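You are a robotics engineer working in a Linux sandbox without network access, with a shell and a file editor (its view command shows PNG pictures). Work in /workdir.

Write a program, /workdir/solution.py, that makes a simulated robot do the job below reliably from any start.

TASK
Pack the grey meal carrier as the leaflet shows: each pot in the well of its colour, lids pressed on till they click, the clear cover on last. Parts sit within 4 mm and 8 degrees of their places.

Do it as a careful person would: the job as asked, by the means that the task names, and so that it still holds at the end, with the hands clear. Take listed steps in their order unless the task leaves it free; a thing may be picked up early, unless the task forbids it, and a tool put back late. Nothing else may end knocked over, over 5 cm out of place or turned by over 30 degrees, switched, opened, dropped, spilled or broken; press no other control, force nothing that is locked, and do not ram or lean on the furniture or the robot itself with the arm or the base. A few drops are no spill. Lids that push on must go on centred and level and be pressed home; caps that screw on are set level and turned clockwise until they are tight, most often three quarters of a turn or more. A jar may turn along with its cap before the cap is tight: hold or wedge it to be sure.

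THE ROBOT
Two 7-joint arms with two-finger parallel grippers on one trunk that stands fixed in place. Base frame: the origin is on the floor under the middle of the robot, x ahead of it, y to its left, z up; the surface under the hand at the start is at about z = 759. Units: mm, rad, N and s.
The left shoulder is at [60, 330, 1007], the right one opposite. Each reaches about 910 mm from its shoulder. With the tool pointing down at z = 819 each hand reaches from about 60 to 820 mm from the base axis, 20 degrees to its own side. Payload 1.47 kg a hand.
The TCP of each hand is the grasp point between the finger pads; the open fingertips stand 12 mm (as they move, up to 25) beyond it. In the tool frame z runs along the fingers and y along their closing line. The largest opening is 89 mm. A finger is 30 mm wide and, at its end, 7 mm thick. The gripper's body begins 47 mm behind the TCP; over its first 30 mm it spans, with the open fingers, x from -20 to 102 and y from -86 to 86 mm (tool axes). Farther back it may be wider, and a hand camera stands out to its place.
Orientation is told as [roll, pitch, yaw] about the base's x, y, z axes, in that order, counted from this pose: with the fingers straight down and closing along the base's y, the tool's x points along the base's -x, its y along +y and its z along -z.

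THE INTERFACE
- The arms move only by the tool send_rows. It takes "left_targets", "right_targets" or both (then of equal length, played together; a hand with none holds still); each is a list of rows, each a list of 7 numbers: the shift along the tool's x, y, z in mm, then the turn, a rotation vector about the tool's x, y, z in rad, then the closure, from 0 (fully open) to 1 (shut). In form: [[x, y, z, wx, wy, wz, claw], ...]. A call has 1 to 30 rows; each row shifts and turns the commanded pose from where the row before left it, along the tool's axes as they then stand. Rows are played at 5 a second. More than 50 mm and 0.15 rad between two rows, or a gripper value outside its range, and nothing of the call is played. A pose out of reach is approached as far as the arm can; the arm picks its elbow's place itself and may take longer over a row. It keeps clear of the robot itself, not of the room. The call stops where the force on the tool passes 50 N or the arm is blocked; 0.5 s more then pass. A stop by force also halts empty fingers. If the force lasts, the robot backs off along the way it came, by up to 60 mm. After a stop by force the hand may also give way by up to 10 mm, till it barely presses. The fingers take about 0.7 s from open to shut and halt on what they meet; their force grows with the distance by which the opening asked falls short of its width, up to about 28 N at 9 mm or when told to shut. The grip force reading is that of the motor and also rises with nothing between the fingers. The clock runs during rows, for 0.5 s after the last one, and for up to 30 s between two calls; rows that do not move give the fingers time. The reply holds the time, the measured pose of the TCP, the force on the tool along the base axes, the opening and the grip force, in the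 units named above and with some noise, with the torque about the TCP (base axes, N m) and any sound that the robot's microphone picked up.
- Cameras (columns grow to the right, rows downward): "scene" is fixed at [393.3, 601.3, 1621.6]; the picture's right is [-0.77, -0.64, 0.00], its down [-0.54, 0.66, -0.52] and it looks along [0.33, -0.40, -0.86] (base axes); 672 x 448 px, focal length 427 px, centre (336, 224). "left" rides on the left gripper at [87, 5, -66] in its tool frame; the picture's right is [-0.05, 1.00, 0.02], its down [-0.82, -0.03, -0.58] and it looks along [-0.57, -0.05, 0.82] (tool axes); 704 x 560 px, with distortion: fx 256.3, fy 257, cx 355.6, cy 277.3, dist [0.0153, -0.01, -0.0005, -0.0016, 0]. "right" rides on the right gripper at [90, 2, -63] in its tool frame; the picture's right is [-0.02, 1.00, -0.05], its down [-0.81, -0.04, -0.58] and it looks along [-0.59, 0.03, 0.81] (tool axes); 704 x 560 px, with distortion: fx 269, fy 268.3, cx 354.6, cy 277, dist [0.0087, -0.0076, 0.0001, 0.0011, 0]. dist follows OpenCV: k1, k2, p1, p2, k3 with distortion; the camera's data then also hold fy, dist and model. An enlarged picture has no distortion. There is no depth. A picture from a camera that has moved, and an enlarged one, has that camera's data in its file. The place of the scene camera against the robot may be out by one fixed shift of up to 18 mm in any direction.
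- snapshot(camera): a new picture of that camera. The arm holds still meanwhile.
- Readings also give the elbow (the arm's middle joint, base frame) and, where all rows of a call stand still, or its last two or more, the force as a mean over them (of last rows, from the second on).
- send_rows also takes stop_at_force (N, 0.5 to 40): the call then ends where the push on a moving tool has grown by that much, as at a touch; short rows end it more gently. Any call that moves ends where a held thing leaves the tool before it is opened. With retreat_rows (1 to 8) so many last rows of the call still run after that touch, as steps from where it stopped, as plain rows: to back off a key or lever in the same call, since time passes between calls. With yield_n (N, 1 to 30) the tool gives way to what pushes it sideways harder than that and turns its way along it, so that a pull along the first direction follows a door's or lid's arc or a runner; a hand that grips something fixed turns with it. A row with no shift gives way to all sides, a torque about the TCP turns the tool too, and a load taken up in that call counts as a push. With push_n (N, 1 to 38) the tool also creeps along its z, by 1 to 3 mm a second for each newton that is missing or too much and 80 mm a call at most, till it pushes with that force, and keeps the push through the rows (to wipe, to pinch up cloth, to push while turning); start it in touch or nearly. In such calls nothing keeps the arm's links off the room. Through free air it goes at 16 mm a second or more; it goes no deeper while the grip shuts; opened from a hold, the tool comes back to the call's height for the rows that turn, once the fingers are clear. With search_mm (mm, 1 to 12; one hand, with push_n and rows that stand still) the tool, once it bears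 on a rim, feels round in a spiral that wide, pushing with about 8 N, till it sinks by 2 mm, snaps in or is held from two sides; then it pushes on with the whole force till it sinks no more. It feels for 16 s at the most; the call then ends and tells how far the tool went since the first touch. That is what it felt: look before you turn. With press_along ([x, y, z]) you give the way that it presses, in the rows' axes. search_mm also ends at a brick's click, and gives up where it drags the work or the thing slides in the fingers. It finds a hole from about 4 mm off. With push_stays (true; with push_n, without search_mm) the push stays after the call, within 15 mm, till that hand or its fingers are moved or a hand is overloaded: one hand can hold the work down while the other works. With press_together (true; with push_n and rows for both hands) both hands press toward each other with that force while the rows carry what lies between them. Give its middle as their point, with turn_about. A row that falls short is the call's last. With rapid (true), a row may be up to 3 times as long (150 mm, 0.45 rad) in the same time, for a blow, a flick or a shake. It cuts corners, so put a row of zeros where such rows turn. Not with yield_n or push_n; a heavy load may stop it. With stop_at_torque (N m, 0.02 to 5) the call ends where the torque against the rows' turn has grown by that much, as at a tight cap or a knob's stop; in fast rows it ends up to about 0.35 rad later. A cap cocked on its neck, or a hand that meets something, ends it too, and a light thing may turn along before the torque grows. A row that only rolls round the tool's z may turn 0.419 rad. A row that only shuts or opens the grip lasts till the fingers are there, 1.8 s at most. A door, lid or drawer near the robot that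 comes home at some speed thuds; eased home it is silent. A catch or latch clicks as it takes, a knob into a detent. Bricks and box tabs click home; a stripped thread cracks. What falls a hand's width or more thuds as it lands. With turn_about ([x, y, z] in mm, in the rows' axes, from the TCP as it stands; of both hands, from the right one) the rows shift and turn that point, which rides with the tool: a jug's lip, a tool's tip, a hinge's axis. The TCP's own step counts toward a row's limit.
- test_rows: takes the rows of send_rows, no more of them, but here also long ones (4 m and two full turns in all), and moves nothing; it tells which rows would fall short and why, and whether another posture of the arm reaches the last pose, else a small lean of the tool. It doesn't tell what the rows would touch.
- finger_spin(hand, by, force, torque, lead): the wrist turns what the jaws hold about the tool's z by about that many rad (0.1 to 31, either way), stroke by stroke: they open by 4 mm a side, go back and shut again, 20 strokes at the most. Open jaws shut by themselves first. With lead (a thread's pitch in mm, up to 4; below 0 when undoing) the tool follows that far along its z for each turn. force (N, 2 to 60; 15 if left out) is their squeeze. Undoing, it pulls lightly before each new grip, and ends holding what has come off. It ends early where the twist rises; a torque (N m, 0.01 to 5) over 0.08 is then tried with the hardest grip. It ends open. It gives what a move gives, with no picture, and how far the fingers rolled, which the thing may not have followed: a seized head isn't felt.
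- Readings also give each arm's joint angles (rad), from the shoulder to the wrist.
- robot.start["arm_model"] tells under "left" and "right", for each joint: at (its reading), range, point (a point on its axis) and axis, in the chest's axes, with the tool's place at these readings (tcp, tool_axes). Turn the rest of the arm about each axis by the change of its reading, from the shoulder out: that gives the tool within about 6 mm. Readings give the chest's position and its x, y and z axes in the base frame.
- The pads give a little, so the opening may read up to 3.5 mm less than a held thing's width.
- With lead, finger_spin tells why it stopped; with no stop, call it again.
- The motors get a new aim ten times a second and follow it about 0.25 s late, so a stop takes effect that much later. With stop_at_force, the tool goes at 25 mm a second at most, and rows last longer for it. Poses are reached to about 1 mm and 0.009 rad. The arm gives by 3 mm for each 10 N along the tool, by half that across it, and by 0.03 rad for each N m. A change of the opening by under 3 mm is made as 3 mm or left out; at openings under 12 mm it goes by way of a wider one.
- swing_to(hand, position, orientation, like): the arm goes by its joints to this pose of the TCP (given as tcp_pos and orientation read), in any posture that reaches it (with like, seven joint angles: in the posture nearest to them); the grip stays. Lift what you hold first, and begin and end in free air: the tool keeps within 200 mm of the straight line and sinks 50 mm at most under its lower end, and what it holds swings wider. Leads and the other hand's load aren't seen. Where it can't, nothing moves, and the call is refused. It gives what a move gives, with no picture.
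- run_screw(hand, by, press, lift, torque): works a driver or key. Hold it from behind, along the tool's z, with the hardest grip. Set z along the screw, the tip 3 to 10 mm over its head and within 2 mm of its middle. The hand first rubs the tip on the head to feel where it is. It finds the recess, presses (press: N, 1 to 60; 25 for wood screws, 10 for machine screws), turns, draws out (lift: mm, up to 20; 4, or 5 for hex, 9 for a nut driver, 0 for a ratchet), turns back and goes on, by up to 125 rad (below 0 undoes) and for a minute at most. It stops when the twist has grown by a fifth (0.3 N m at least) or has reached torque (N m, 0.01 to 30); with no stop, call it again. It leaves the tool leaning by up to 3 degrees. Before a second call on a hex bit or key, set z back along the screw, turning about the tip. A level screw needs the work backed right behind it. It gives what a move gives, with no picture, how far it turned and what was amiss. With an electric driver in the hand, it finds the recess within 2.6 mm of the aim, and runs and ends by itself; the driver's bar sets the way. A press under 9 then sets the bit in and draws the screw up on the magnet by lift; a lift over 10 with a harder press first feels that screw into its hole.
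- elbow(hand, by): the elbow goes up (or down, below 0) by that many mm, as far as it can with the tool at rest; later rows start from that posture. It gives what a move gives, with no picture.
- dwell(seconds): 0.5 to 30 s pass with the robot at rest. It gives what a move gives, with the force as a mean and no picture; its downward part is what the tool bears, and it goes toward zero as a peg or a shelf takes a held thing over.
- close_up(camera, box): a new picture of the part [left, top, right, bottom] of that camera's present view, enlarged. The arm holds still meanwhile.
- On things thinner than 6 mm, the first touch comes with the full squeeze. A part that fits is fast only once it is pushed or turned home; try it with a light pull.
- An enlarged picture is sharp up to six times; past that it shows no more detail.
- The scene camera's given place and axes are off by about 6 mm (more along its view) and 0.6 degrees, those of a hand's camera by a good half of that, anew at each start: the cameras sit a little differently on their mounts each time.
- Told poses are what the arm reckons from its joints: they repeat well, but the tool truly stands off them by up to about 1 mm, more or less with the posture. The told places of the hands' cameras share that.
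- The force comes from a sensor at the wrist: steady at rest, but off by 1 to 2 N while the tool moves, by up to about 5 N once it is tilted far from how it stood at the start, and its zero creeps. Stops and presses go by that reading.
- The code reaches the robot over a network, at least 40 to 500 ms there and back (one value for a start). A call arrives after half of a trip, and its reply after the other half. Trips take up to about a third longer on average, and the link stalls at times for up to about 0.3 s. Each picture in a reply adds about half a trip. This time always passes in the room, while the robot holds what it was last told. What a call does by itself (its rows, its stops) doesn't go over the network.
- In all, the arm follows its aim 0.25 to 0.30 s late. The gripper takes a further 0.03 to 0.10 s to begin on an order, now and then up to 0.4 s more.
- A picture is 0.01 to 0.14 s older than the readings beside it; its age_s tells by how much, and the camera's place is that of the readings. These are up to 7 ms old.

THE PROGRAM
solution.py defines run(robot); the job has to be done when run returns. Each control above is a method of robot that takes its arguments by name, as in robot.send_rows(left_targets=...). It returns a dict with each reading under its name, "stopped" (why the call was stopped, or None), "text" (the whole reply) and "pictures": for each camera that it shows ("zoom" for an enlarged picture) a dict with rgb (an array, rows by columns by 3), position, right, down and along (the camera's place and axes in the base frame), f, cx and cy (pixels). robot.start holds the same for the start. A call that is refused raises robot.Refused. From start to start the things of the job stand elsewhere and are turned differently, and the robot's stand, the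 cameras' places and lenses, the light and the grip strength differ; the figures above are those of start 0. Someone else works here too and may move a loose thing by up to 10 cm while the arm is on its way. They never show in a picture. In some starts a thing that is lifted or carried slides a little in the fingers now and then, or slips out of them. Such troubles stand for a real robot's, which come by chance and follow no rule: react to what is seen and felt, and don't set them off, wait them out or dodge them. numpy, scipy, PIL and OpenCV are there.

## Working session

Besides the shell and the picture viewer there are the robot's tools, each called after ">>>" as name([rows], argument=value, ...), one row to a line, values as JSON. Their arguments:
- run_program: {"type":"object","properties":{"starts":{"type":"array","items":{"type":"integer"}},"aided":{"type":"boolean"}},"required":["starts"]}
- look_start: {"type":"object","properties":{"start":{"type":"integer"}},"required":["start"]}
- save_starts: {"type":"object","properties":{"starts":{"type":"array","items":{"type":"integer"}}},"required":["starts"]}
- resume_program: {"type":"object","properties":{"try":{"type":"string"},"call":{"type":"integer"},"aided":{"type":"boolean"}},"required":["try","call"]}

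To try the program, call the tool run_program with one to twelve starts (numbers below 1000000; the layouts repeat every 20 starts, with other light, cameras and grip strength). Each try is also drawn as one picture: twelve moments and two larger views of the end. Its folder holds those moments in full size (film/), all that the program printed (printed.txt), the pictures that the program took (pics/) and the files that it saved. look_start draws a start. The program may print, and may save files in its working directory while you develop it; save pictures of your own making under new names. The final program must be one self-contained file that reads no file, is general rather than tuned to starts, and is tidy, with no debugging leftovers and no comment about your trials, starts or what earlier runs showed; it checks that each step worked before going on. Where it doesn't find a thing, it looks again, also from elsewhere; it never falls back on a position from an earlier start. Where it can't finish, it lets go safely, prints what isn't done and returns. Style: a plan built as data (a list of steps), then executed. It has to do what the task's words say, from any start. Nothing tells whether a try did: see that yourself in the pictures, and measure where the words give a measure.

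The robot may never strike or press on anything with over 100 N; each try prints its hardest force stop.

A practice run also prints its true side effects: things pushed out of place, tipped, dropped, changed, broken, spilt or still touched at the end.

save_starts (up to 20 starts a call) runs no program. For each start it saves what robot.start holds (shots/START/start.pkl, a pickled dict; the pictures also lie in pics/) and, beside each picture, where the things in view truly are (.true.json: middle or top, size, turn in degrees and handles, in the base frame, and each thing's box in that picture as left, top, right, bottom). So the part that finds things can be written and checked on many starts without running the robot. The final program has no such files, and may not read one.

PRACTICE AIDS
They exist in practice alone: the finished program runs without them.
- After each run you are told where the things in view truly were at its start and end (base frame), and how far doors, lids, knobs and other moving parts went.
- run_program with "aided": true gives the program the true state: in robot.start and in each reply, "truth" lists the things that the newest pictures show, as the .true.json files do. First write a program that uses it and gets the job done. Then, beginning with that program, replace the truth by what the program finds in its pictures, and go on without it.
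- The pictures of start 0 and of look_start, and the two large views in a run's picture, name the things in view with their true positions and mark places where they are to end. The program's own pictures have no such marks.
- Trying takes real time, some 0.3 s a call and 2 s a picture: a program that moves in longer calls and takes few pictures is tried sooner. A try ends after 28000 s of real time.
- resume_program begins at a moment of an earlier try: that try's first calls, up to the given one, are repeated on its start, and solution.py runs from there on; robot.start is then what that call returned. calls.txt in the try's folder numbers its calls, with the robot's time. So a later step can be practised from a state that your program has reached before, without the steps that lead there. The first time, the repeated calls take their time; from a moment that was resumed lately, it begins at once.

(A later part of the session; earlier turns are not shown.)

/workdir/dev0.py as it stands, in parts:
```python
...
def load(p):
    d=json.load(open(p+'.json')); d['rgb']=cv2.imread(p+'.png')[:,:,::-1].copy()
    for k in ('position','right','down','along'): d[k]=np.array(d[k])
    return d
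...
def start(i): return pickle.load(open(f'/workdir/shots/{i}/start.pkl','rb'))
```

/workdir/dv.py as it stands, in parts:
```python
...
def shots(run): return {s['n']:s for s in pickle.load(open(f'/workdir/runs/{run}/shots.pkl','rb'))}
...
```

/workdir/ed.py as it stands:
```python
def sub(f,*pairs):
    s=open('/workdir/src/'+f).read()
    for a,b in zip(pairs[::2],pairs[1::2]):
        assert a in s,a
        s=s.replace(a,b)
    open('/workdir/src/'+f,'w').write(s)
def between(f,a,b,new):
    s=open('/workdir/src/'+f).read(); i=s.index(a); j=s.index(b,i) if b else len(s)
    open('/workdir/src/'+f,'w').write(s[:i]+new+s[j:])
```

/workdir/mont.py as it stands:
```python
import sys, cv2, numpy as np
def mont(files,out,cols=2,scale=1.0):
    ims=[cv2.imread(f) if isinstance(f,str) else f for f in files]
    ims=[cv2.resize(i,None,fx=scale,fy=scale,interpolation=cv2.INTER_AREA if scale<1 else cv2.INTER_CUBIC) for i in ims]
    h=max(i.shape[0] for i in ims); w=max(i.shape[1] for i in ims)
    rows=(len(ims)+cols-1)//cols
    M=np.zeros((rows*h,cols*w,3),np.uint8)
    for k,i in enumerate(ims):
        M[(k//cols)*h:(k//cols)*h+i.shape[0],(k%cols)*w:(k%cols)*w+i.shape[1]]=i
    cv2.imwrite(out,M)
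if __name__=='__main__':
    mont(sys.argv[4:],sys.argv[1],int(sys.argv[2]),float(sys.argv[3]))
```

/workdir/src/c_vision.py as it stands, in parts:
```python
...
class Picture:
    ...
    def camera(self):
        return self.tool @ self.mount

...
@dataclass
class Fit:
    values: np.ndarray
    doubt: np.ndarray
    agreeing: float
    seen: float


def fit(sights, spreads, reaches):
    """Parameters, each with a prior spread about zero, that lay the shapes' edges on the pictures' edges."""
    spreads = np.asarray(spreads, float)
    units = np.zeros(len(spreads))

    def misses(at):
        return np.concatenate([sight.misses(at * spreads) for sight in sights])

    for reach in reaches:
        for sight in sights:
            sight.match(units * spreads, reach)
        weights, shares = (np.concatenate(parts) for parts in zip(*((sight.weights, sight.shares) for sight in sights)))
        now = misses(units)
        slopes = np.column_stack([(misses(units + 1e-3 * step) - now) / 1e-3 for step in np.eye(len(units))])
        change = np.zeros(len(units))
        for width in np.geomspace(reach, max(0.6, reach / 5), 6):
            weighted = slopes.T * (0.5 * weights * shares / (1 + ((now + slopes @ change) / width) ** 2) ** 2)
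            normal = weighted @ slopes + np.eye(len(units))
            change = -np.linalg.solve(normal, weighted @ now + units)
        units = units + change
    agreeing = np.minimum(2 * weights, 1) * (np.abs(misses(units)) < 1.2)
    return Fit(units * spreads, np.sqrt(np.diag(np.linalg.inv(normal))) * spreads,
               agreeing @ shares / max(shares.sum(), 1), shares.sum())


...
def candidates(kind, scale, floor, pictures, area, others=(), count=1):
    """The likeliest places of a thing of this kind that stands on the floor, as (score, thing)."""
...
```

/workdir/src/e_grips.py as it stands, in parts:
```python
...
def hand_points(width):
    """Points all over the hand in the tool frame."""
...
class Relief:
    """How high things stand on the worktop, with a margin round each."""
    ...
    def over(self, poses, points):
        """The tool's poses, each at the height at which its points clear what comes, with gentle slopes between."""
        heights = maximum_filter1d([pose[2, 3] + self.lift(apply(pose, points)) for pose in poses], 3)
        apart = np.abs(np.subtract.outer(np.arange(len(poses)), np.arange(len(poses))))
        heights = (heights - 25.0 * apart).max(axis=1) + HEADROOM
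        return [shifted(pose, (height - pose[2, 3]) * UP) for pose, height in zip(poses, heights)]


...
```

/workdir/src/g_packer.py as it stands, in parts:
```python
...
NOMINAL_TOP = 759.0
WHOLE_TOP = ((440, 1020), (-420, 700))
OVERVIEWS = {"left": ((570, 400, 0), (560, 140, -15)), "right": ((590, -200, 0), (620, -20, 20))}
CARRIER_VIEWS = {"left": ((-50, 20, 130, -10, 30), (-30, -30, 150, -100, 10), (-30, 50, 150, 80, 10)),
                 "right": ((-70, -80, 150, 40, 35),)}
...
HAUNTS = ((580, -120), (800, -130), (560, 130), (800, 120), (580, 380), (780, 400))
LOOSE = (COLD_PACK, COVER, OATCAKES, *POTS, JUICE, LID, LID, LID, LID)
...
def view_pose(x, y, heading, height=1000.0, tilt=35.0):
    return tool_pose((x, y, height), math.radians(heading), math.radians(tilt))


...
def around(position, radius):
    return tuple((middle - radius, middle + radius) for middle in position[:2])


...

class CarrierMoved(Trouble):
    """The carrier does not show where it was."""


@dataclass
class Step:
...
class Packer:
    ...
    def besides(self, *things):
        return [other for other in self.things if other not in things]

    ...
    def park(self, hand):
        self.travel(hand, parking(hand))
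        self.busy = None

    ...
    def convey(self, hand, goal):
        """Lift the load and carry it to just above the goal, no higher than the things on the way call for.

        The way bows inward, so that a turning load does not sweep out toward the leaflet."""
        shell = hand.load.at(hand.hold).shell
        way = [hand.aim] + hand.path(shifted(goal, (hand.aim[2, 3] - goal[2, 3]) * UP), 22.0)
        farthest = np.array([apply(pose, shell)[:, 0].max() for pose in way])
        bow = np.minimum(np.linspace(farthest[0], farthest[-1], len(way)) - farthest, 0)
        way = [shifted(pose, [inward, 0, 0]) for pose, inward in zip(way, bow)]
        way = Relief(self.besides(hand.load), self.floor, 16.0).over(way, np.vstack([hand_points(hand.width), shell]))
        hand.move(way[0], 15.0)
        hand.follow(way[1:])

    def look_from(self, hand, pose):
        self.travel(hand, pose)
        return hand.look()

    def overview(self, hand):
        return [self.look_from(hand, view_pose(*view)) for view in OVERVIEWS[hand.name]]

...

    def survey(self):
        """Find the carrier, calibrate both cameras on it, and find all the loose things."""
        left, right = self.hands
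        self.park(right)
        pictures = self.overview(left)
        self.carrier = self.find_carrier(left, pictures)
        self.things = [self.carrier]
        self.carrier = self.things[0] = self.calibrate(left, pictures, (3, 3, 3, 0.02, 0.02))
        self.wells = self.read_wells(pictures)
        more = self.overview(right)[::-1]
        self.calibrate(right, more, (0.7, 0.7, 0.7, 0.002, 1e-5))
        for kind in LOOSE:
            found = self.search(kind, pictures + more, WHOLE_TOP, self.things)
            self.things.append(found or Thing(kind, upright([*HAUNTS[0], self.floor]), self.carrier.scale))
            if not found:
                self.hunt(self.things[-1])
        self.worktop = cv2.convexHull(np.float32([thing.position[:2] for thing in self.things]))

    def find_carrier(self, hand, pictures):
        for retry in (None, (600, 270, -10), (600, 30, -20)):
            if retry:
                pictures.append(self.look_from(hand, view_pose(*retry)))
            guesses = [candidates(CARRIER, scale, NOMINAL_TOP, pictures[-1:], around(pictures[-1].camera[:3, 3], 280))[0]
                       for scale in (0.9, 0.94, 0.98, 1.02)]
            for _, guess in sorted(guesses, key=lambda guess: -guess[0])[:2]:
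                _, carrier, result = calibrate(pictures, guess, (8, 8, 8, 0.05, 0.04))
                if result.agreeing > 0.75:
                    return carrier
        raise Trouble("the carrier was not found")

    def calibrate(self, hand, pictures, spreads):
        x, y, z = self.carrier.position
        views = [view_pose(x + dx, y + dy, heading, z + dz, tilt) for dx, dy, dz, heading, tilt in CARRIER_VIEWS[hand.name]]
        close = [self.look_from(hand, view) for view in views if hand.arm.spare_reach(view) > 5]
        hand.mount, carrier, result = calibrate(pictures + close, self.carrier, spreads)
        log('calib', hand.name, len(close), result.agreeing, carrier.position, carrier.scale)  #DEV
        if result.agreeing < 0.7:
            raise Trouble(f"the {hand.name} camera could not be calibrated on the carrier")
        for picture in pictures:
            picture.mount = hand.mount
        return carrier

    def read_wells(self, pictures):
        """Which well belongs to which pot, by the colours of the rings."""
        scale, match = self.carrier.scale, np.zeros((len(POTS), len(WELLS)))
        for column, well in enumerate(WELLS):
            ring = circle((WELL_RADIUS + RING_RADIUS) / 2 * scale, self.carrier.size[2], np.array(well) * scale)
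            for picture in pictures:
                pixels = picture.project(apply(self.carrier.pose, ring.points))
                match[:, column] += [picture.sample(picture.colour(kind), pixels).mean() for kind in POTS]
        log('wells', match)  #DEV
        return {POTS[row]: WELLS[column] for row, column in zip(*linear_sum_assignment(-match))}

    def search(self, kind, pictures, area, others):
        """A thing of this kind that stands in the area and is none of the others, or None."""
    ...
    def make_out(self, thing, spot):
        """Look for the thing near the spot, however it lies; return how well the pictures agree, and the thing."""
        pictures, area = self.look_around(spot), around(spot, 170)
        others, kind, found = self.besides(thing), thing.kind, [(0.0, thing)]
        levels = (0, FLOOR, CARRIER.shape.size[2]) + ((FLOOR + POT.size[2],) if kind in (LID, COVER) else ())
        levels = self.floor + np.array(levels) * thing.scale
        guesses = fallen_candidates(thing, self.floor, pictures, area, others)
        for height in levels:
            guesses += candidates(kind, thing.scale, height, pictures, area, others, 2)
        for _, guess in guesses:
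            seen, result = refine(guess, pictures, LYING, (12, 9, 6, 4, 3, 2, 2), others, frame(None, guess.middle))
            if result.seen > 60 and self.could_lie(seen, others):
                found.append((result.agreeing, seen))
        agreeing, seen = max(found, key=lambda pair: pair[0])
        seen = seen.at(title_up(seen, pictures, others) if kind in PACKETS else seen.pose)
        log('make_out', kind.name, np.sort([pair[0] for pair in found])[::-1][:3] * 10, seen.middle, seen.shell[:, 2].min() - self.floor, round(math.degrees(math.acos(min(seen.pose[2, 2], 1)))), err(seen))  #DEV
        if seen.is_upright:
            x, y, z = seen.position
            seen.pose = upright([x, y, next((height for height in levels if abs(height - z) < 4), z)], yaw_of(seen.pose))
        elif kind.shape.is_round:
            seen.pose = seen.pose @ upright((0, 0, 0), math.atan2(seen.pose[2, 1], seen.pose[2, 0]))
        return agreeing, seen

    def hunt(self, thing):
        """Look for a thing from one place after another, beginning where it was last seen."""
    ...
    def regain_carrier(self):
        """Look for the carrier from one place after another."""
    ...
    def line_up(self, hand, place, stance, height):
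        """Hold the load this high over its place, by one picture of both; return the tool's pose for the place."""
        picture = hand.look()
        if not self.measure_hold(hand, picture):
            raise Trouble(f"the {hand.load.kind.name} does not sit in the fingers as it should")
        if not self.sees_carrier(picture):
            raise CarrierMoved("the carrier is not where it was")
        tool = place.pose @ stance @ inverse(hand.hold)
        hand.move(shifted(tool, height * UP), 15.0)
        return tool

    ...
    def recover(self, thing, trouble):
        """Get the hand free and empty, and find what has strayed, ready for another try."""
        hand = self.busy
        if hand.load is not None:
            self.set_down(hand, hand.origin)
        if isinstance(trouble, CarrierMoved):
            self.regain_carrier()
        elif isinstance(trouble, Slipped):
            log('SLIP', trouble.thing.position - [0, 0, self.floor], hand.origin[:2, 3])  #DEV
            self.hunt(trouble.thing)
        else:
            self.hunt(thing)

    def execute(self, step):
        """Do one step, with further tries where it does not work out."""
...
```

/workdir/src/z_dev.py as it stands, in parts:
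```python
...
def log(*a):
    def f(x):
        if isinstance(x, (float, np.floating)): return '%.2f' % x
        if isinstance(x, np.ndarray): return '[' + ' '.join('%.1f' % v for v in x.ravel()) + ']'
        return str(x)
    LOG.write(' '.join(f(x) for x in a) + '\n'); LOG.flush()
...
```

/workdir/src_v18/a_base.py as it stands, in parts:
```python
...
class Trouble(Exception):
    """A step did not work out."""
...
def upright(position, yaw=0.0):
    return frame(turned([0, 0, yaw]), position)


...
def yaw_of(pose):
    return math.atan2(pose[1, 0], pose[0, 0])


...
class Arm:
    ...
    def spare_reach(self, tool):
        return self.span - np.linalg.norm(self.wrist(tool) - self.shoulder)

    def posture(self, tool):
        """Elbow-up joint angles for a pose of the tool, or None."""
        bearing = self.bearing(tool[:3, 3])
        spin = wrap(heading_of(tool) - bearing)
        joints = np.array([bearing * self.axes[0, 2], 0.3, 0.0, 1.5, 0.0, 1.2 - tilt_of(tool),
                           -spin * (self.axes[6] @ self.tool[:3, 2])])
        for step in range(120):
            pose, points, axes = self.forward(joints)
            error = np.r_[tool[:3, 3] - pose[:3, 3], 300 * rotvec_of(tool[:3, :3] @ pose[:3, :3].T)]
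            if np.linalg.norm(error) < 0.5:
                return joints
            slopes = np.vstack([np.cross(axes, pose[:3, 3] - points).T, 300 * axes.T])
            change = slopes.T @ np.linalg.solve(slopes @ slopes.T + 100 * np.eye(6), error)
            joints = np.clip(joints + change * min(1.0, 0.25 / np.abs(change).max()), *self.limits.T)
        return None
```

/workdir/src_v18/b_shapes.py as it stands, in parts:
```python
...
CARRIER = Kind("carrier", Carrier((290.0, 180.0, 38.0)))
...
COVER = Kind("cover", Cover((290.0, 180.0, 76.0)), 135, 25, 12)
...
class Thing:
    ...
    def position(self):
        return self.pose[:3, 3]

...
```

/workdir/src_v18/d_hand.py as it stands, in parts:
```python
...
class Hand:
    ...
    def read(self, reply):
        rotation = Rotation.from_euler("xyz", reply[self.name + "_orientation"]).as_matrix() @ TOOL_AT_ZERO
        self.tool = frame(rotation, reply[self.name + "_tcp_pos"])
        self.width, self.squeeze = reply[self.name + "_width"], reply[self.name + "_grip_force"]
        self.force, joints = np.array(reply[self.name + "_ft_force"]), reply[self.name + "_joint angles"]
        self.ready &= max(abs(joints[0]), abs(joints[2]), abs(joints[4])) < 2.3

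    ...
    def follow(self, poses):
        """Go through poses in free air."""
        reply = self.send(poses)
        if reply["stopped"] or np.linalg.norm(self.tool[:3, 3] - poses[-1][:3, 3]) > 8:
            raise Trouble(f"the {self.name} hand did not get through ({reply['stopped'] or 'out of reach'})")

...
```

```bash
cd /workdir && cat v.py; head -5 runs/019_start27*/calls.txt | cut -c1-400; wc -l runs/019_start27*/calls.txt
```

```text
from dv import *
k=float(sys.argv[1]); w,h=map(int,sys.argv[2].split('x')); cy=int(sys.argv[3]); ims=[]
for a in sys.argv[4:]:
    run,n=a.split(':'); r,s=run.split('_'); p,T,held=shot(f'{int(r):03d}_start{s}',int(n)); ims.append(crop(draw(p,T,k),np.array([352,cy])*k,w,h))
mont(ims,'tmp/a.png',min(len(ims),max(1,1600//w)),1)
1 3.4 s swing_to
2 4.3 s send_rows
3 7.6 s swing_to
4 9.2 s send_rows
5 9.4 s snapshot
121 runs/019_start27/calls.txt
```

```bash
cd /workdir && sed -n 56,70p runs/019_start27/calls.txt; cat dv.py; ls runs/019_start27/pics | head -50; python - <<'E'
import pickle,numpy as np
S=pickle.load(open('/workdir/runs/019_start27/shots.pkl','rb'))
for s in S:
    if 55<s['n']<80:
        print(s['n'],[(t['name'],np.round(t['centre']),t.get('tilt')) for t in s['truth'] if np.linalg.norm(np.array(t['centre'][:2])-[535,144])<200])
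E
```

```text
56 118.4 s snapshot
57 120.2 s send_rows
58 124.0 s send_rows
59 125.7 s send_rows
60 125.8 s snapshot
61 127.4 s send_rows
62 130.1 s send_rows
63 130.9 s send_rows
64 133.9 s send_rows
65 135.1 s send_rows
66 136.0 s send_rows
67 136.1 s snapshot
68 138.2 s send_rows
69 139.2 s send_rows
70 141.9 s send_rows
import pickle, glob, json, sys, time, types
exec(''.join(open(f).read() for f in sorted(glob.glob('/workdir/src/[a-h]_*.py'))))
from mont import mont
from dev0 import load
np.set_printoptions(suppress=True,linewidth=200,precision=2)
def log(*a): print(*a)
KINDS={k.name:k for k in (CARRIER,*LOOSE)}
def shots(run): return {s['n']:s for s in pickle.load(open(f'/workdir/runs/{run}/shots.pkl','rb'))}
def shot(run,n,S=None):
    S=S or shots(run); s=S[n]
    files=[f for f in sorted(glob.glob(f'/workdir/runs/{run}/pics/*.png')) if '/000_' not in f]
    p=Picture(load(files[sorted(S).index(n)][:-4]),s['told'],s['mount'],s['width'])
    T=[Thing(KINDS[a],b,c,d) for a,b,c,d,e in s['things']]
    held=[t for t,x in zip(T,s['things']) if x[4]]
    if held: held[0].pose=p.tool@s['hold']
    return p,T,(held[0] if held else None)
def draw(p,things=(),k=1):
    im=cv2.resize(np.clip(p.rgb,0,255).astype(np.uint8)[:,:,::-1],None,fx=k,fy=k,interpolation=cv2.INTER_CUBIC)
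    for t in things:
        e=t.kind.shape.edges(apply(inverse(t.pose),p.camera[:3,3]),t.scale); P=apply(t.pose,e.points)
        ok=(p.sample(p.free,p.project(P))>2)&~p.hidden(P,[o for o in things if o is not t and o.kind is not COVER])
        for q in p.project(P[ok]): cv2.circle(im,tuple(np.round((q+.5)*k-.5).astype(int)),1 if k>1.4 else 0,(255,0,255),-1)
    return im
def crop(im,c,w,h):
    M=np.float32([[1,0,w/2-c[0]],[0,1,h/2-c[1]]]); return cv2.warpAffine(im,M,(w,h))
if __name__=='__main__':
    run=sys.argv[1]; k=float(sys.argv[2]); w,h=map(int,sys.argv[3].split('x')); ims=[]
    for n in sys.argv[4:]:
        p,T,held=shot(run,int(n)); ims.append(crop(draw(p,T,k),np.array([352,280])*k,w,h))
    mont(ims,'tmp/a.png',min(len(ims),max(1,1600//w)),1)
000_left.json
000_left.png
000_right.json
000_right.png
000_scene.json
000_scene.png
006_left.json
006_left.png
008_left.json
008_left.png
011_left.json
011_left.png
013_left.json
013_left.png
016_left.json
016_left.png
020_right.json
020_right.png
022_right.json
022_right.png
024_right.json
024_right.png
028_left.json
028_left.png
034_left.json
034_left.png
038_left.json
038_left.png
041_left.json
041_left.png
051_left.json
051_left.png
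054_left.json
054_left.png
059_left.json
059_left.png
063_left.json
063_left.png
069_left.json
069_left.png
071_left.json
071_left.png
076_left.json
076_left.png
085_left.json
085_left.png
093_left.json
093_left.png
095_left.json
095_left.png
56 [('meal carrier', array([712., 171., 776.]), 0), ('portion pot', array([535., 144., 784.]), 0), ('portion pot', array([543.,   7., 784.]), 0), ('cold pack', array([698., 130., 798.]), 0)]
60 [('meal carrier', array([712., 171., 776.]), 0), ('portion pot', array([535., 144., 784.]), 0), ('portion pot', array([543.,   7., 784.]), 0), ('cold pack', array([698., 130., 798.]), 0)]
67 [('meal carrier', array([712., 171., 776.]), 0), ('portion pot', array([533., 144., 818.]), 1), ('portion pot', array([543.,   7., 784.]), 0), ('cold pack', array([699., 130., 798.]), 0)]
74 [('meal carrier', array([712., 171., 776.]), 0), ('portion pot', array([532., 142., 784.]), 0), ('portion pot', array([543.,   7., 784.]), 0), ('cold pack', array([699., 130., 798.]), 0)]
76 [('meal carrier', array([712., 171., 776.]), 0), ('portion pot', array([532., 142., 784.]), 0), ('portion pot', array([543.,   7., 784.]), 0), ('cold pack', array([699., 130., 798.]), 0)]
78 [('meal carrier', array([712., 171., 776.]), 0), ('portion pot', array([532., 142., 784.]), 0), ('portion pot', array([543.,   7., 784.]), 0), ('cold pack', array([699., 130., 798.]), 0)]
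```

```bash
cd /workdir && cat > solution.py <<'E'
def run(robot):
    print(robot.start["text"])
    print(robot.snapshot(camera="left")["text"][:50])
    raise SystemError("probe only")
E
```

```text
(no output)
```

>>> resume_program(try="019_start27", call=62, aided=true)

```text
start 27: the program crashed; ended at 130 s after 1 calls; force stops 0; side effects: mc red is still touched; picture: runs/020_start27/film.png
truly, at the start (base frame, mm): meal carrier middle [712.0, 171.0, 776.0], turned -109.0 degrees; portion pot middle [870.0, -174.0, 784.0], turned -109.0 degrees; portion pot middle [535.0, 144.0, 784.0], turned -109.0 degrees; portion pot middle [543.0, 7.0, 784.0], turned -78.0 degrees; portion pot middle [866.0, -81.0, 784.0], turned -139.0 degrees; cold pack middle [591.0, 237.0, 787.0], turned -11.0 degrees; apple juice brick middle [715.0, -86.0, 789.0], turned -15.0 degrees; oatcake packet middle [733.0, -237.0, 782.0], turned -41.0 degrees; carrier cover middle [708.0, 457.0, 793.0], turned -7.0 degrees; portion lid middle [560.0, -69.0, 763.0], turned -73.0 degrees; portion lid middle [550.0, -139.0, 763.0], turned -109.0 degrees; portion lid middle [652.0, -82.0, 763.0], turned -105.0 degrees; portion lid middle [639.0, -166.0, 763.0], turned -81.0 degrees
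truly, at the end (base frame, mm): meal carrier middle [712.0, 171.0, 776.0], turned -109.0 degrees; portion pot middle [870.0, -174.0, 784.0], turned -109.0 degrees; portion pot middle [706.0, 135.0, 853.0], turned -55.0 degrees; portion pot middle [543.0, 7.0, 784.0], turned -78.0 degrees; portion pot middle [866.0, -81.0, 784.0], turned -139.0 degrees; cold pack middle [699.0, 130.0, 798.0], turned -109.0 degrees; apple juice brick middle [715.0, -86.0, 789.0], turned -15.0 degrees; oatcake packet middle [733.0, -237.0, 782.0], turned -41.0 degrees; carrier cover middle [708.0, 457.0, 793.0], turned -7.0 degrees; portion lid middle [560.0, -69.0, 763.0], turned -73.0 degrees; portion lid middle [550.0, -139.0, 763.0], turned -109.0 degrees; portion lid middle [652.0, -82.0, 763.0], turned -105.0 degrees; portion lid middle [639.0, -166.0, 763.0], turned -81.0 degrees; leaflet middle [955.0, 248.0, 890.0], turned -97.0 degrees
clock: 130.1
left_tcp_pos: [706.8, 136.3, 876.1]
left_orientation: [0.018, 0.182, -2.265]
left_ft_force: [-4.9, 2.0, 17.2]
left_wrist_torque: [0.09, 0.05, 0.01]
left_width: 46.2
left_grip_force: 15.7
left_joint angles: [0.171, 0.757, 0.258, 1.257, -0.384, 1.096, 1.398]
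left_elbow: [292.1, 276.0, 1184.9]
right_tcp_pos: [450.6, -429.1, 1000.0]
right_orientation: [-0.005, 0.176, 3.142]
right_ft_force: [-0.2, 0.1, -0.2]
right_wrist_torque: [-0.02, -0.03, 0.0]
right_width: 88.7
right_grip_force: 0.1
right_joint angles: [-0.726, -0.405, 0.403, 2.356, 0.258, 1.009, -0.461]
right_elbow: [20.9, -267.0, 1295.0]
left joints allow a turn about the tool's z of: [4.712, -2.094]
chest position: [-0.5, -0.0, 1006.8]
chest axes: [[1.0, 0.0, 0.0005], [0.0, 1.0, 0.0001], [-0.0005, -0.0001, 1.0]]
taken
Traceback (most recent call last):
  File "solution.py", line 4, in run
    raise SystemError("probe only")
SystemError: probe only
```

```bash
cd /workdir && cp -r src src_v19 && python - <<'E'
from ed import *
between('g_packer.py','    def survey(self):','    def read_wells(self','''    def survey(self):
        """Find the carrier, the colours of its wells, and all the loose things."""
        pictures = self.calibrate_cameras()
        self.things, self.wells = [self.carrier], self.read_wells(pictures[:-len(OVERVIEWS["right"])])
        for kind in LOOSE:
            found = self.search(kind, pictures, WHOLE_TOP, self.things)
            self.things.append(found or Thing(kind, upright([*HAUNTS[0], self.floor]), self.carrier.scale))
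            if not found:
                self.hunt(self.things[-1])
        self.worktop = cv2.convexHull(np.float32([thing.position[:2] for thing in self.things]))

    def calibrate_cameras(self):
        """Find the carrier and calibrate both cameras on it; return their pictures of the whole worktop."""
        left, right = self.hands
        self.park(right)
        for _ in range(3):
            pictures = self.overview(left)
            self.carrier = self.find_carrier(left, pictures)
            measured = self.carrier and self.calibrate(left, pictures, (3, 3, 3, 0.02, 0.02))
            if measured:
                self.carrier, more = measured, self.overview(right)[::-1]
                if self.calibrate(right, more, (0.7, 0.7, 0.7, 0.002, 1e-5)):
                    return pictures + more
        raise Trouble("the carrier could not be made out")

    def find_carrier(self, hand, pictures):
        """The carrier as these pictures show it, if need be with further ones, or None."""
        for view in (None, *FURTHER_VIEWS):
            if view:
                pictures.append(self.look_from(hand, view_pose(*view)))
            area = around(pictures[-1].camera[:3, 3], 280)
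            guesses = [candidates(CARRIER, scale, NOMINAL_TOP, pictures[-1:], area)[0] for scale in SCALES]
            for _, guess in sorted(guesses, key=lambda guess: -guess[0])[:2]:
                _, carrier, result = calibrate(pictures, guess, (8, 8, 8, 0.05, 0.04))
                if result.agreeing > 0.75:
                    return carrier
        return None

    def calibrate(self, hand, pictures, spreads):
        """Fit the camera's mount to these and to closer pictures; return the carrier as they show it, or None."""
        x, y, z = self.carrier.position
        views = [view_pose(x + dx, y + dy, heading, z + dz, tilt)
                 for dx, dy, dz, heading, tilt in CARRIER_VIEWS[hand.name]]
        close = [self.look_from(hand, view) for view in views if hand.arm.spare_reach(view) > 5]
        mount, carrier, result = calibrate(pictures + close, self.carrier, spreads)
        log('calib', hand.name, len(close), result.agreeing, carrier.position, carrier.scale)  #DEV
        if result.agreeing < 0.7:
            return None
        for mounted in (hand, *pictures):
            mounted.mount = mount
        return carrier

''')
sub('g_packer.py',
'CARRIER_VIEWS = {','FURTHER_VIEWS = ((600, 270, -10), (600, 30, -20))\nCARRIER_VIEWS = {',
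'WHOLE_TOP = ','SCALES = (0.9, 0.94, 0.98, 1.02)\nWHOLE_TOP = ',
'''        way = Relief(self.besides(hand.load), self.floor, 16.0).over(way, np.vstack([hand_points(hand.width), shell]))
''','''        relief = Relief(self.besides(hand.load), self.floor, 90.0 if hand.load.kind is COVER else 16.0)
        way = relief.over(way, np.vstack([hand_points(hand.width), shell]))
''',
'''        if isinstance(trouble, CarrierMoved):
            self.regain_carrier()
        elif isinstance(trouble, Slipped):
            log('SLIP', trouble.thing.position - [0, 0, self.floor], hand.origin[:2, 3])  #DEV
            self.hunt(trouble.thing)
        else:
            self.hunt(thing)
''','''        if isinstance(trouble, Slipped):
            log('SLIP', trouble.thing.position - [0, 0, self.floor], hand.origin[:2, 3])  #DEV
            self.hunt(trouble.thing)
        else:
            self.regain_carrier()
            self.hunt(thing)
''',
'''class CarrierMoved(Trouble):
    """The carrier does not show where it was."""


''','',
'raise CarrierMoved("the carrier is not where it was")','raise Trouble("the carrier is not where it was")')
sub('d_hand.py',"or 'out of reach'})","or 'it fell short'})")
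E
./build.sh && awk 'length>120 && !/#DEV$/ {print FILENAME": "FNR": "length}' src/[a-h]_*.py
cat > unused.py <<'E'
import ast,collections,sys
src=open('/workdir/solution.py').read(); t=ast.parse(src)
loads=collections.Counter()
for n in ast.walk(t):
    if isinstance(n,ast.Name) and isinstance(n.ctx,ast.Load): loads[n.id]+=1
    if isinstance(n,ast.Attribute) and isinstance(n.ctx,ast.Load): loads[n.attr]+=1
for n in ast.walk(t):
    names=[]
    if isinstance(n,(ast.FunctionDef,ast.ClassDef)): names=[n.name]
    if isinstance(n,(ast.Import,ast.ImportFrom)): names=[(a.asname or a.name) for a in n.names]
    if isinstance(n,ast.Name) and isinstance(n.ctx,ast.Store): names=[n.id]
    if isinstance(n,ast.Attribute) and isinstance(n.ctx,ast.Store): names=[n.attr]
    for x in names:
        if not loads[x] and x!='_' and not x.startswith('__'): print('unused',x,n.lineno)
for f in ast.walk(t):
    if isinstance(f,ast.FunctionDef):
        L={n.id for n in ast.walk(f) if isinstance(n,ast.Name) and isinstance(n.ctx,ast.Load)}
        for n in ast.walk(f):
            if isinstance(n,ast.Name) and isinstance(n.ctx,ast.Store) and n.id not in L and n.id!='_': print('local',f.name,n.id,n.lineno)
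        for a in f.args.args:
            if a.arg not in L and a.arg!='self': print('arg',f.name,a.arg,f.lineno)
import builtins
defined={n.name for n in ast.walk(t) if isinstance(n,(ast.FunctionDef,ast.ClassDef))}|{n.id for n in ast.walk(t) if isinstance(n,ast.Name) and isinstance(n.ctx,ast.Store)}|{a.arg for a in ast.walk(t) if isinstance(a,ast.arg)}|{(a.asname or a.name) for n in ast.walk(t) if isinstance(n,(ast.Import,ast.ImportFrom)) for a in n.names}|set(dir(builtins))|{n.name for n in ast.walk(t) if isinstance(n,ast.ExceptHandler)}
print('undefined',{n.id for n in ast.walk(t) if isinstance(n,ast.Name)}-defined)
E
./build.sh final; python unused.py; ./build.sh
```

```text
1918 solution.py
src/g_packer.py: 243: 121
1813 solution.py
unused run 1802
unused doubt 595
local posture step 134
arg handle scale 217
arg ways rough 249
arg handle scale 260
arg edges eye 311
arg ways rough 325
arg edges eye 346
arg edges scale 346
undefined set()
1918 solution.py
```

```bash
cd /workdir && python - <<'E'
from ed import *
sub('c_vision.py','    doubt: np.ndarray\n','',
'''    return Fit(units * spreads, np.sqrt(np.diag(np.linalg.inv(normal))) * spreads,
               agreeing @ shares / max(shares.sum(), 1), shares.sum())''','''    return Fit(units * spreads, agreeing @ shares / max(shares.sum(), 1), shares.sum())''',
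'''class Fit:
''','''class Fit:
    """The fitted parameters, the share of the edges that agree with the pictures, and how much edge was seen."""
''',
'''            normal = weighted @ slopes + np.eye(len(units))
            change = -np.linalg.solve(normal, weighted @ now + units)''','''            change = -np.linalg.solve(weighted @ slopes + np.eye(len(units)), weighted @ now + units)''')
sub('a_base.py','for step in range(120)','for _ in range(120)')
sub('g_packer.py','''            seen.pose = upright([x, y, next((height for height in levels if abs(height - z) < 4), z)], yaw_of(seen.pose))
''','''            z = next((height for height in levels if abs(height - z) < 4), z)
            seen.pose = upright([x, y, z], yaw_of(seen.pose))
''')
E
./build.sh; df -h /workdir | tail -1; rm -rf runs/015_*/pics runs/016_*/pics
```

```text
1917 solution.py
/dev/vda        252G  2.9G   79G   4% /
```

>>> run_program(starts=[40,41,42,43,44,45,46,47,48,49], aided=true)

```text
start 40: the program ran to its end; ended at 475 s after 256 calls; force stops 0; side effects: none; picture: runs/021_start40/film.png
truly, at the start (base frame, mm): meal carrier middle [675.0, 195.0, 778.0], turned -95.0 degrees; portion pot middle [520.0, 53.0, 787.0], turned -73.0 degrees; portion pot middle [852.0, -131.0, 787.0], turned -115.0 degrees; portion pot middle [855.0, -14.0, 787.0], turned -73.0 degrees; portion pot middle [714.0, -42.0, 787.0], turned -102.0 degrees; cold pack middle [546.0, 278.0, 790.0], turned -5.0 degrees; apple juice brick middle [537.0, 156.0, 792.0], turned 19.0 degrees; oatcake packet middle [711.0, -140.0, 785.0], turned -134.0 degrees; carrier cover middle [654.0, 478.0, 796.0], turned -10.0 degrees; portion lid middle [551.0, -64.0, 764.0], turned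 -103.0 degrees; portion lid middle [519.0, -152.0, 764.0], turned -74.0 degrees; portion lid middle [662.0, 6.0, 764.0], turned -93.0 degrees; portion lid middle [621.0, -141.0, 764.0], turned -97.0 degrees
truly, at the end (base frame, mm): meal carrier middle [676.0, 195.0, 778.0], turned -95.0 degrees; portion pot middle [726.0, 288.0, 798.0], turned -79.0 degrees; portion pot middle [718.0, 209.0, 798.0], turned -105.0 degrees; portion pot middle [645.0, 297.0, 798.0], turned 29.0 degrees; portion pot middle [639.0, 217.0, 798.0], turned -138.0 degrees; cold pack middle [673.0, 150.0, 801.0], turned 85.0 degrees; apple juice brick middle [703.0, 89.0, 803.0], turned -95.0 degrees; oatcake packet middle [631.0, 98.0, 796.0], turned -95.0 degrees; carrier cover middle [678.0, 195.0, 826.0], turned -95.0 degrees; portion lid middle [639.0, 217.0, 825.0], turned -108.0 degrees; portion lid middle [726.0, 288.0, 825.0], turned -38.0 degrees; portion lid middle [645.0, 297.0, 825.0], turned -21.0 degrees; portion lid middle [718.0, 209.0, 825.0], turned -15.0 degrees

start 41: the program ran to its end; ended at 543 s after 258 calls; force stops 0; side effects: none; picture: runs/021_start41/film.png
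truly, at the start (base frame, mm): meal carrier middle [713.0, 114.0, 776.0], turned -96.0 degrees; portion pot middle [526.0, 12.0, 785.0], turned -91.0 degrees; portion pot middle [534.0, 86.0, 785.0], turned -107.0 degrees; portion pot middle [694.0, -148.0, 785.0], turned -91.0 degrees; portion pot middle [692.0, -256.0, 785.0], turned -94.0 degrees; cold pack middle [585.0, 197.0, 788.0], turned 3.0 degrees; apple juice brick middle [913.0, -164.0, 790.0], turned 58.0 degrees; oatcake packet middle [863.0, -104.0, 783.0], turned -137.0 degrees; carrier cover middle [699.0, 380.0, 795.0], turned -10.0 degrees; portion lid middle [573.0, -74.0, 762.0], turned -65.0 degrees; portion lid middle [547.0, -229.0, 762.0], turned -119.0 degrees; portion lid middle [664.0, -83.0, 762.0], turned -76.0 degrees; portion lid middle [625.0, -208.0, 762.0], turned -110.0 degrees
truly, at the end (base frame, mm): meal carrier middle [713.0, 114.0, 776.0], turned -96.0 degrees; portion pot middle [763.0, 207.0, 797.0], turned -36.0 degrees; portion pot middle [755.0, 128.0, 797.0], turned -142.0 degrees; portion pot middle [683.0, 216.0, 797.0], turned -112.0 degrees; portion pot middle [676.0, 137.0, 797.0], turned -40.0 degrees; cold pack middle [709.0, 67.0, 800.0], turned 84.0 degrees; apple juice brick middle [738.0, 9.0, 802.0], turned 84.0 degrees; oatcake packet middle [667.0, 15.0, 795.0], turned -95.0 degrees; carrier cover middle [714.0, 114.0, 825.0], turned -96.0 degrees; portion lid middle [755.0, 128.0, 823.0], turned -85.0 degrees; portion lid middle [763.0, 207.0, 823.0], turned -109.0 degrees; portion lid middle [683.0, 216.0, 823.0], turned 11.0 degrees; portion lid middle [676.0, 137.0, 823.0], turned -85.0 degrees

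start 42: the program ran to its end; ended at 537 s after 261 calls; force stops 0; side effects: none; picture: runs/021_start42/film.png
truly, at the start (base frame, mm): meal carrier middle [700.0, 137.0, 773.0], turned -82.0 degrees; portion pot middle [521.0, 18.0, 782.0], turned -93.0 degrees; portion pot middle [881.0, -142.0, 782.0], turned -116.0 degrees; portion pot middle [849.0, -213.0, 782.0], turned -81.0 degrees; portion pot middle [711.0, -85.0, 782.0], turned -60.0 degrees; cold pack middle [554.0, 228.0, 785.0], turned 12.0 degrees; apple juice brick middle [565.0, 107.0, 787.0], turned 19.0 degrees; oatcake packet middle [717.0, -231.0, 780.0], turned -109.0 degrees; carrier cover middle [719.0, 406.0, 792.0], turned -6.0 degrees; portion lid middle [534.0, -58.0, 760.0], turned -108.0 degrees; portion lid middle [514.0, -212.0, 760.0], turned -74.0 degrees; portion lid middle [612.0, -67.0, 760.0], turned -121.0 degrees; portion lid middle [639.0, -192.0, 760.0], turned -65.0 degrees
truly, at the end (base frame, mm): meal carrier middle [701.0, 137.0, 773.0], turned -82.0 degrees; portion pot middle [729.0, 240.0, 794.0], turned -71.0 degrees; portion pot middle [740.0, 161.0, 794.0], turned -94.0 degrees; portion pot middle [648.0, 230.0, 794.0], turned -45.0 degrees; portion pot middle [660.0, 150.0, 794.0], turned -83.0 degrees; cold pack middle [709.0, 92.0, 797.0], turned 97.0 degrees; apple juice brick middle [751.0, 42.0, 799.0], turned 98.0 degrees; oatcake packet middle [680.0, 33.0, 792.0], turned -82.0 degrees; carrier cover middle [703.0, 138.0, 822.0], turned -83.0 degrees; portion lid middle [660.0, 150.0, 820.0], turned -99.0 degrees; portion lid middle [729.0, 240.0, 820.0], turned -25.0 degrees; portion lid middle [648.0, 230.0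, 820.0], turned -95.0 degrees; portion lid middle [740.0, 161.0, 820.0], turned -57.0 degrees

start 43: the program ran to its end; ended at 460 s after 239 calls; force stops 0; side effects: none; picture: runs/021_start43/film.png
truly, at the start (base frame, mm): meal carrier middle [694.0, 196.0, 782.0], turned -91.0 degrees; portion pot middle [717.0, -51.0, 790.0], turned -92.0 degrees; portion pot middle [835.0, -141.0, 790.0], turned -117.0 degrees; portion pot middle [837.0, -49.0, 790.0], turned -104.0 degrees; portion pot middle [684.0, -146.0, 790.0], turned -104.0 degrees; cold pack middle [526.0, 262.0, 793.0], turned 28.0 degrees; apple juice brick middle [562.0, 138.0, 795.0], turned -16.0 degrees; oatcake packet middle [505.0, 56.0, 788.0], turned 14.0 degrees; carrier cover middle [658.0, 471.0, 800.0], turned -8.0 degrees; portion lid middle [553.0, -9.0, 768.0], turned -94.0 degrees; portion lid middle [526.0, -106.0, 768.0], turned -100.0 degrees; portion lid middle [634.0, -40.0, 768.0], turned -98.0 degrees; portion lid middle [622.0, -116.0, 768.0], turned -83.0 degrees
truly, at the end (base frame, mm): meal carrier middle [694.0, 197.0, 782.0], turned -91.0 degrees; portion pot middle [736.0, 291.0, 802.0], turned -63.0 degrees; portion pot middle [733.0, 213.0, 802.0], turned -123.0 degrees; portion pot middle [659.0, 293.0, 802.0], turned -91.0 degrees; portion pot middle [655.0, 215.0, 802.0], turned -136.0 degrees; cold pack middle [693.0, 152.0, 805.0], turned 88.0 degrees; apple juice brick middle [727.0, 95.0, 807.0], turned -91.0 degrees; oatcake packet middle [658.0, 98.0, 800.0], turned 89.0 degrees; carrier cover middle [693.0, 196.0, 829.0], turned -92.0 degrees; portion lid middle [736.0, 291.0, 827.0], turned -110.0 degrees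; portion lid middle [655.0, 215.0, 827.0], turned -57.0 degrees; portion lid middle [659.0, 293.0, 827.0], turned -114.0 degrees; portion lid middle [733.0, 213.0, 827.0], turned -84.0 degrees

start 44: the program ran to its end; ended at 480 s after 241 calls; force stops 0; side effects: none; picture: runs/021_start44/film.png
truly, at the start (base frame, mm): meal carrier middle [686.0, 134.0, 777.0], turned -99.0 degrees; portion pot middle [684.0, -239.0, 786.0], turned -98.0 degrees; portion pot middle [518.0, 27.0, 786.0], turned -96.0 degrees; portion pot middle [865.0, -141.0, 786.0], turned -68.0 degrees; portion pot middle [524.0, 128.0, 786.0], turned -113.0 degrees; cold pack middle [572.0, 234.0, 789.0], turned -20.0 degrees; apple juice brick middle [716.0, -65.0, 791.0], turned -39.0 degrees; oatcake packet middle [792.0, -187.0, 784.0], turned -31.0 degrees; carrier cover middle [688.0, 428.0, 795.0], turned -12.0 degrees; portion lid middle [537.0, -99.0, 764.0], turned -107.0 degrees; portion lid middle [523.0, -207.0, 764.0], turned -108.0 degrees; portion lid middle [604.0, -52.0, 764.0], turned -121.0 degrees; portion lid middle [624.0, -171.0, 764.0], turned -107.0 degrees
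truly, at the end (base frame, mm): meal carrier middle [689.0, 133.0, 777.0], turned -99.0 degrees; portion pot middle [742.0, 221.0, 797.0], turned -105.0 degrees; portion pot middle [730.0, 144.0, 797.0], turned -134.0 degrees; portion pot middle [664.0, 233.0, 797.0], turned -46.0 degrees; portion pot middle [653.0, 156.0, 797.0], turned -137.0 degrees; cold pack middle [683.0, 88.0, 800.0], turned -99.0 degrees; apple juice brick middle [709.0, 30.0, 802.0], turned 81.0 degrees; oatcake packet middle [639.0, 41.0, 795.0], turned -99.0 degrees; carrier cover middle [689.0, 133.0, 825.0], turned -99.0 degrees; portion lid middle [653.0, 156.0, 823.0], turned -146.0 degrees; portion lid middle [730.0, 144.0, 823.0], turned -71.0 degrees; portion lid middle [742.0, 221.0, 823.0], turned -112.0 degrees; portion lid middle [664.0, 233.0, 823.0], turned -41.0 degrees

start 45: the program ran to its end; ended at 453 s after 254 calls; force stops 0; side effects: none; picture: runs/021_start45/film.png
truly, at the start (base frame, mm): meal carrier middle [685.0, 201.0, 785.0], turned -87.0 degrees; portion pot middle [724.0, -16.0, 794.0], turned -97.0 degrees; portion pot middle [526.0, 101.0, 794.0], turned -80.0 degrees; portion pot middle [726.0, -125.0, 794.0], turned -141.0 degrees; portion pot middle [836.0, -13.0, 794.0], turned -123.0 degrees; cold pack middle [512.0, 288.0, 797.0], turned 16.0 degrees; apple juice brick middle [543.0, 186.0, 799.0], turned 2.0 degrees; oatcake packet middle [836.0, -167.0, 792.0], turned -87.0 degrees; carrier cover middle [671.0, 464.0, 804.0], turned -1.0 degrees; portion lid middle [550.0, -10.0, 772.0], turned -104.0 degrees; portion lid middle [532.0, -114.0, 772.0], turned -72.0 degrees; portion lid middle [619.0, -36.0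, 772.0], turned -57.0 degrees; portion lid middle [625.0, -129.0, 772.0], turned -78.0 degrees
truly, at the end (base frame, mm): meal carrier middle [686.0, 201.0, 785.0], turned -87.0 degrees; portion pot middle [719.0, 299.0, 806.0], turned -115.0 degrees; portion pot middle [725.0, 221.0, 806.0], turned -108.0 degrees; portion pot middle [641.0, 295.0, 806.0], turned -109.0 degrees; portion pot middle [647.0, 217.0, 806.0], turned -106.0 degrees; cold pack middle [689.0, 156.0, 809.0], turned 93.0 degrees; apple juice brick middle [726.0, 102.0, 811.0], turned -87.0 degrees; oatcake packet middle [657.0, 100.0, 804.0], turned -87.0 degrees; carrier cover middle [686.0, 201.0, 833.0], turned -87.0 degrees; portion lid middle [719.0, 299.0, 831.0], turned -120.0 degrees; portion lid middle [725.0, 221.0, 831.0], turned -72.0 degrees; portion lid middle [641.0, 295.0, 831.0], turned -26.0 degrees; portion lid middle [647.0, 217.0, 831.0], turned -30.0 degrees

start 46: the program ran to its end; ended at 495 s after 254 calls; force stops 0; side effects: none; picture: runs/021_start46/film.png
truly, at the start (base frame, mm): meal carrier middle [731.0, 140.0, 779.0], turned -83.0 degrees; portion pot middle [764.0, -182.0, 788.0], turned -87.0 degrees; portion pot middle [856.0, -23.0, 788.0], turned -62.0 degrees; portion pot middle [573.0, 24.0, 788.0], turned -95.0 degrees; portion pot middle [731.0, -113.0, 788.0], turned -114.0 degrees; cold pack middle [592.0, 241.0, 790.0], turned -19.0 degrees; apple juice brick middle [613.0, 94.0, 792.0], turned 2.0 degrees; oatcake packet middle [820.0, -263.0, 786.0], turned -100.0 degrees; carrier cover middle [725.0, 401.0, 797.0], turned -7.0 degrees; portion lid middle [582.0, -133.0, 766.0], turned -119.0 degrees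; portion lid middle [554.0, -234.0, 766.0], turned -98.0 degrees; portion lid middle [627.0, -52.0, 766.0], turned -93.0 degrees; portion lid middle [642.0, -199.0, 766.0], turned -103.0 degrees
truly, at the end (base frame, mm): meal carrier middle [733.0, 140.0, 779.0], turned -83.0 degrees; portion pot middle [760.0, 236.0, 799.0], turned -20.0 degrees; portion pot middle [769.0, 161.0, 799.0], turned 6.0 degrees; portion pot middle [685.0, 228.0, 799.0], turned -44.0 degrees; portion pot middle [695.0, 153.0, 799.0], turned -137.0 degrees; cold pack middle [739.0, 97.0, 802.0], turned -83.0 degrees; apple juice brick middle [778.0, 48.0, 804.0], turned 97.0 degrees; oatcake packet middle [712.0, 41.0, 797.0], turned -83.0 degrees; carrier cover middle [732.0, 141.0, 825.0], turned -83.0 degrees; portion lid middle [695.0, 153.0, 824.0], turned -130.0 degrees; portion lid middle [685.0, 228.0, 824.0], turned -63.0 degrees; portion lid middle [760.0, 236.0, 824.0], turned -87.0 degrees; portion lid middle [769.0, 161.0, 824.0], turned -96.0 degrees

start 47: the program ran to its end; ended at 426 s after 226 calls; force stops 0; side effects: none; picture: runs/021_start47/film.png
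truly, at the start (base frame, mm): meal carrier middle [712.0, 171.0, 776.0], turned -109.0 degrees; portion pot middle [870.0, -174.0, 784.0], turned -109.0 degrees; portion pot middle [535.0, 144.0, 784.0], turned -109.0 degrees; portion pot middle [543.0, 7.0, 784.0], turned -78.0 degrees; portion pot middle [866.0, -81.0, 784.0], turned -139.0 degrees; cold pack middle [591.0, 237.0, 787.0], turned -11.0 degrees; apple juice brick middle [715.0, -86.0, 789.0], turned -15.0 degrees; oatcake packet middle [733.0, -237.0, 782.0], turned -41.0 degrees; carrier cover middle [708.0, 457.0, 793.0], turned -7.0 degrees; portion lid middle [560.0, -69.0, 763.0], turned -73.0 degrees; portion lid middle [550.0, -139.0, 763.0], turned -109.0 degrees; portion lid middle [652.0, -82.0, 763.0], turned -105.0 degrees; portion lid middle [639.0, -166.0, 763.0], turned -81.0 degrees
truly, at the end (base frame, mm): meal carrier middle [713.0, 171.0, 775.0], turned -109.0 degrees; portion pot middle [778.0, 247.0, 795.0], turned -23.0 degrees; portion pot middle [754.0, 175.0, 795.0], turned -53.0 degrees; portion pot middle [707.0, 271.0, 795.0], turned -55.0 degrees; portion pot middle [683.0, 199.0, 795.0], turned -100.0 degrees; cold pack middle [700.0, 130.0, 798.0], turned -109.0 degrees; apple juice brick middle [713.0, 68.0, 800.0], turned 71.0 degrees; oatcake packet middle [649.0, 91.0, 793.0], turned -109.0 degrees; carrier cover middle [713.0, 172.0, 821.0], turned 72.0 degrees; portion lid middle [707.0, 271.0, 820.0], turned -50.0 degrees; portion lid middle [754.0, 175.0, 820.0], turned -68.0 degrees; portion lid middle [778.0, 247.0, 820.0], turned -52.0 degrees; portion lid middle [683.0, 199.0, 820.0], turned -26.0 degrees

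start 48: the program ran to its end; ended at 426 s after 236 calls; force stops 0; side effects: none; picture: runs/021_start48/film.png
truly, at the start (base frame, mm): meal carrier middle [665.0, 272.0, 774.0], turned -88.0 degrees; portion pot middle [711.0, -100.0, 782.0], turned -68.0 degrees; portion pot middle [720.0, 29.0, 782.0], turned -73.0 degrees; portion pot middle [518.0, 183.0, 782.0], turned -75.0 degrees; portion pot middle [528.0, 107.0, 782.0], turned -90.0 degrees; cold pack middle [537.0, 330.0, 785.0], turned 8.0 degrees; apple juice brick middle [870.0, -41.0, 787.0], turned 98.0 degrees; oatcake packet middle [842.0, 103.0, 781.0], turned 72.0 degrees; carrier cover middle [593.0, 552.0, 792.0], turned 12.0 degrees; portion lid middle [575.0, 29.0, 761.0], turned -75.0 degrees; portion lid middle [536.0, -87.0, 761.0], turned -83.0 degrees; portion lid middle [650.0, 25.0, 761.0], turned -83.0 degrees; portion lid middle [643.0, -53.0, 761.0], turned -92.0 degrees
truly, at the end (base frame, mm): meal carrier middle [666.0, 272.0, 774.0], turned -88.0 degrees; portion pot middle [702.0, 369.0, 794.0], turned -35.0 degrees; portion pot middle [705.0, 292.0, 794.0], turned -86.0 degrees; portion pot middle [625.0, 366.0, 794.0], turned -27.0 degrees; portion pot middle [628.0, 288.0, 794.0], turned -117.0 degrees; cold pack middle [669.0, 228.0, 797.0], turned 93.0 degrees; apple juice brick middle [706.0, 175.0, 799.0], turned 93.0 degrees; oatcake packet middle [637.0, 172.0, 792.0], turned 92.0 degrees; carrier cover middle [666.0, 273.0, 821.0], turned -88.0 degrees; portion lid middle [628.0, 288.0, 819.0], turned -87.0 degrees; portion lid middle [625.0, 366.0, 819.0], turned -32.0 degrees; portion lid middle [705.0, 292.0, 819.0],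 turned -97.0 degrees; portion lid middle [702.0, 369.0, 819.0], turned -30.0 degrees

start 49: the program ran to its end; ended at 492 s after 247 calls; force stops 0; side effects: none; picture: runs/021_start49/film.png
truly, at the start (base frame, mm): meal carrier middle [707.0, 133.0, 770.0], turned -100.0 degrees; portion pot middle [553.0, -7.0, 779.0], turned -110.0 degrees; portion pot middle [711.0, -92.0, 779.0], turned -100.0 degrees; portion pot middle [689.0, -262.0, 779.0], turned -118.0 degrees; portion pot middle [766.0, -200.0, 779.0], turned -99.0 degrees; cold pack middle [554.0, 197.0, 781.0], turned 14.0 degrees; apple juice brick middle [855.0, -122.0, 783.0], turned 169.0 degrees; oatcake packet middle [571.0, 60.0, 777.0], turned -4.0 degrees; carrier cover middle [716.0, 405.0, 788.0], turned -11.0 degrees; portion lid middle [545.0, -118.0, 757.0], turned -62.0 degrees; portion lid middle [507.0, -225.0, 757.0], turned -95.0 degrees; portion lid middle [622.0, -107.0, 757.0], turned -93.0 degrees; portion lid middle [640.0, -202.0, 757.0], turned -80.0 degrees
truly, at the end (base frame, mm): meal carrier middle [709.0, 133.0, 770.0], turned -100.0 degrees; portion pot middle [763.0, 219.0, 790.0], turned -45.0 degrees; portion pot middle [749.0, 144.0, 790.0], turned -141.0 degrees; portion pot middle [687.0, 232.0, 790.0], turned -53.0 degrees; portion pot middle [674.0, 158.0, 790.0], turned -64.0 degrees; cold pack middle [702.0, 89.0, 793.0], turned 80.0 degrees; apple juice brick middle [727.0, 32.0, 795.0], turned -100.0 degrees; oatcake packet middle [658.0, 41.0, 788.0], turned 81.0 degrees; carrier cover middle [709.0, 133.0, 817.0], turned -100.0 degrees; portion lid middle [687.0, 232.0, 815.0], turned -42.0 degrees; portion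 lid middle [763.0, 219.0, 815.0], turned -64.0 degrees; portion lid middle [749.0, 144.0, 815.0], turned -119.0 degrees; portion lid middle [674.0, 158.0, 815.0], turned -60.0 degrees
```

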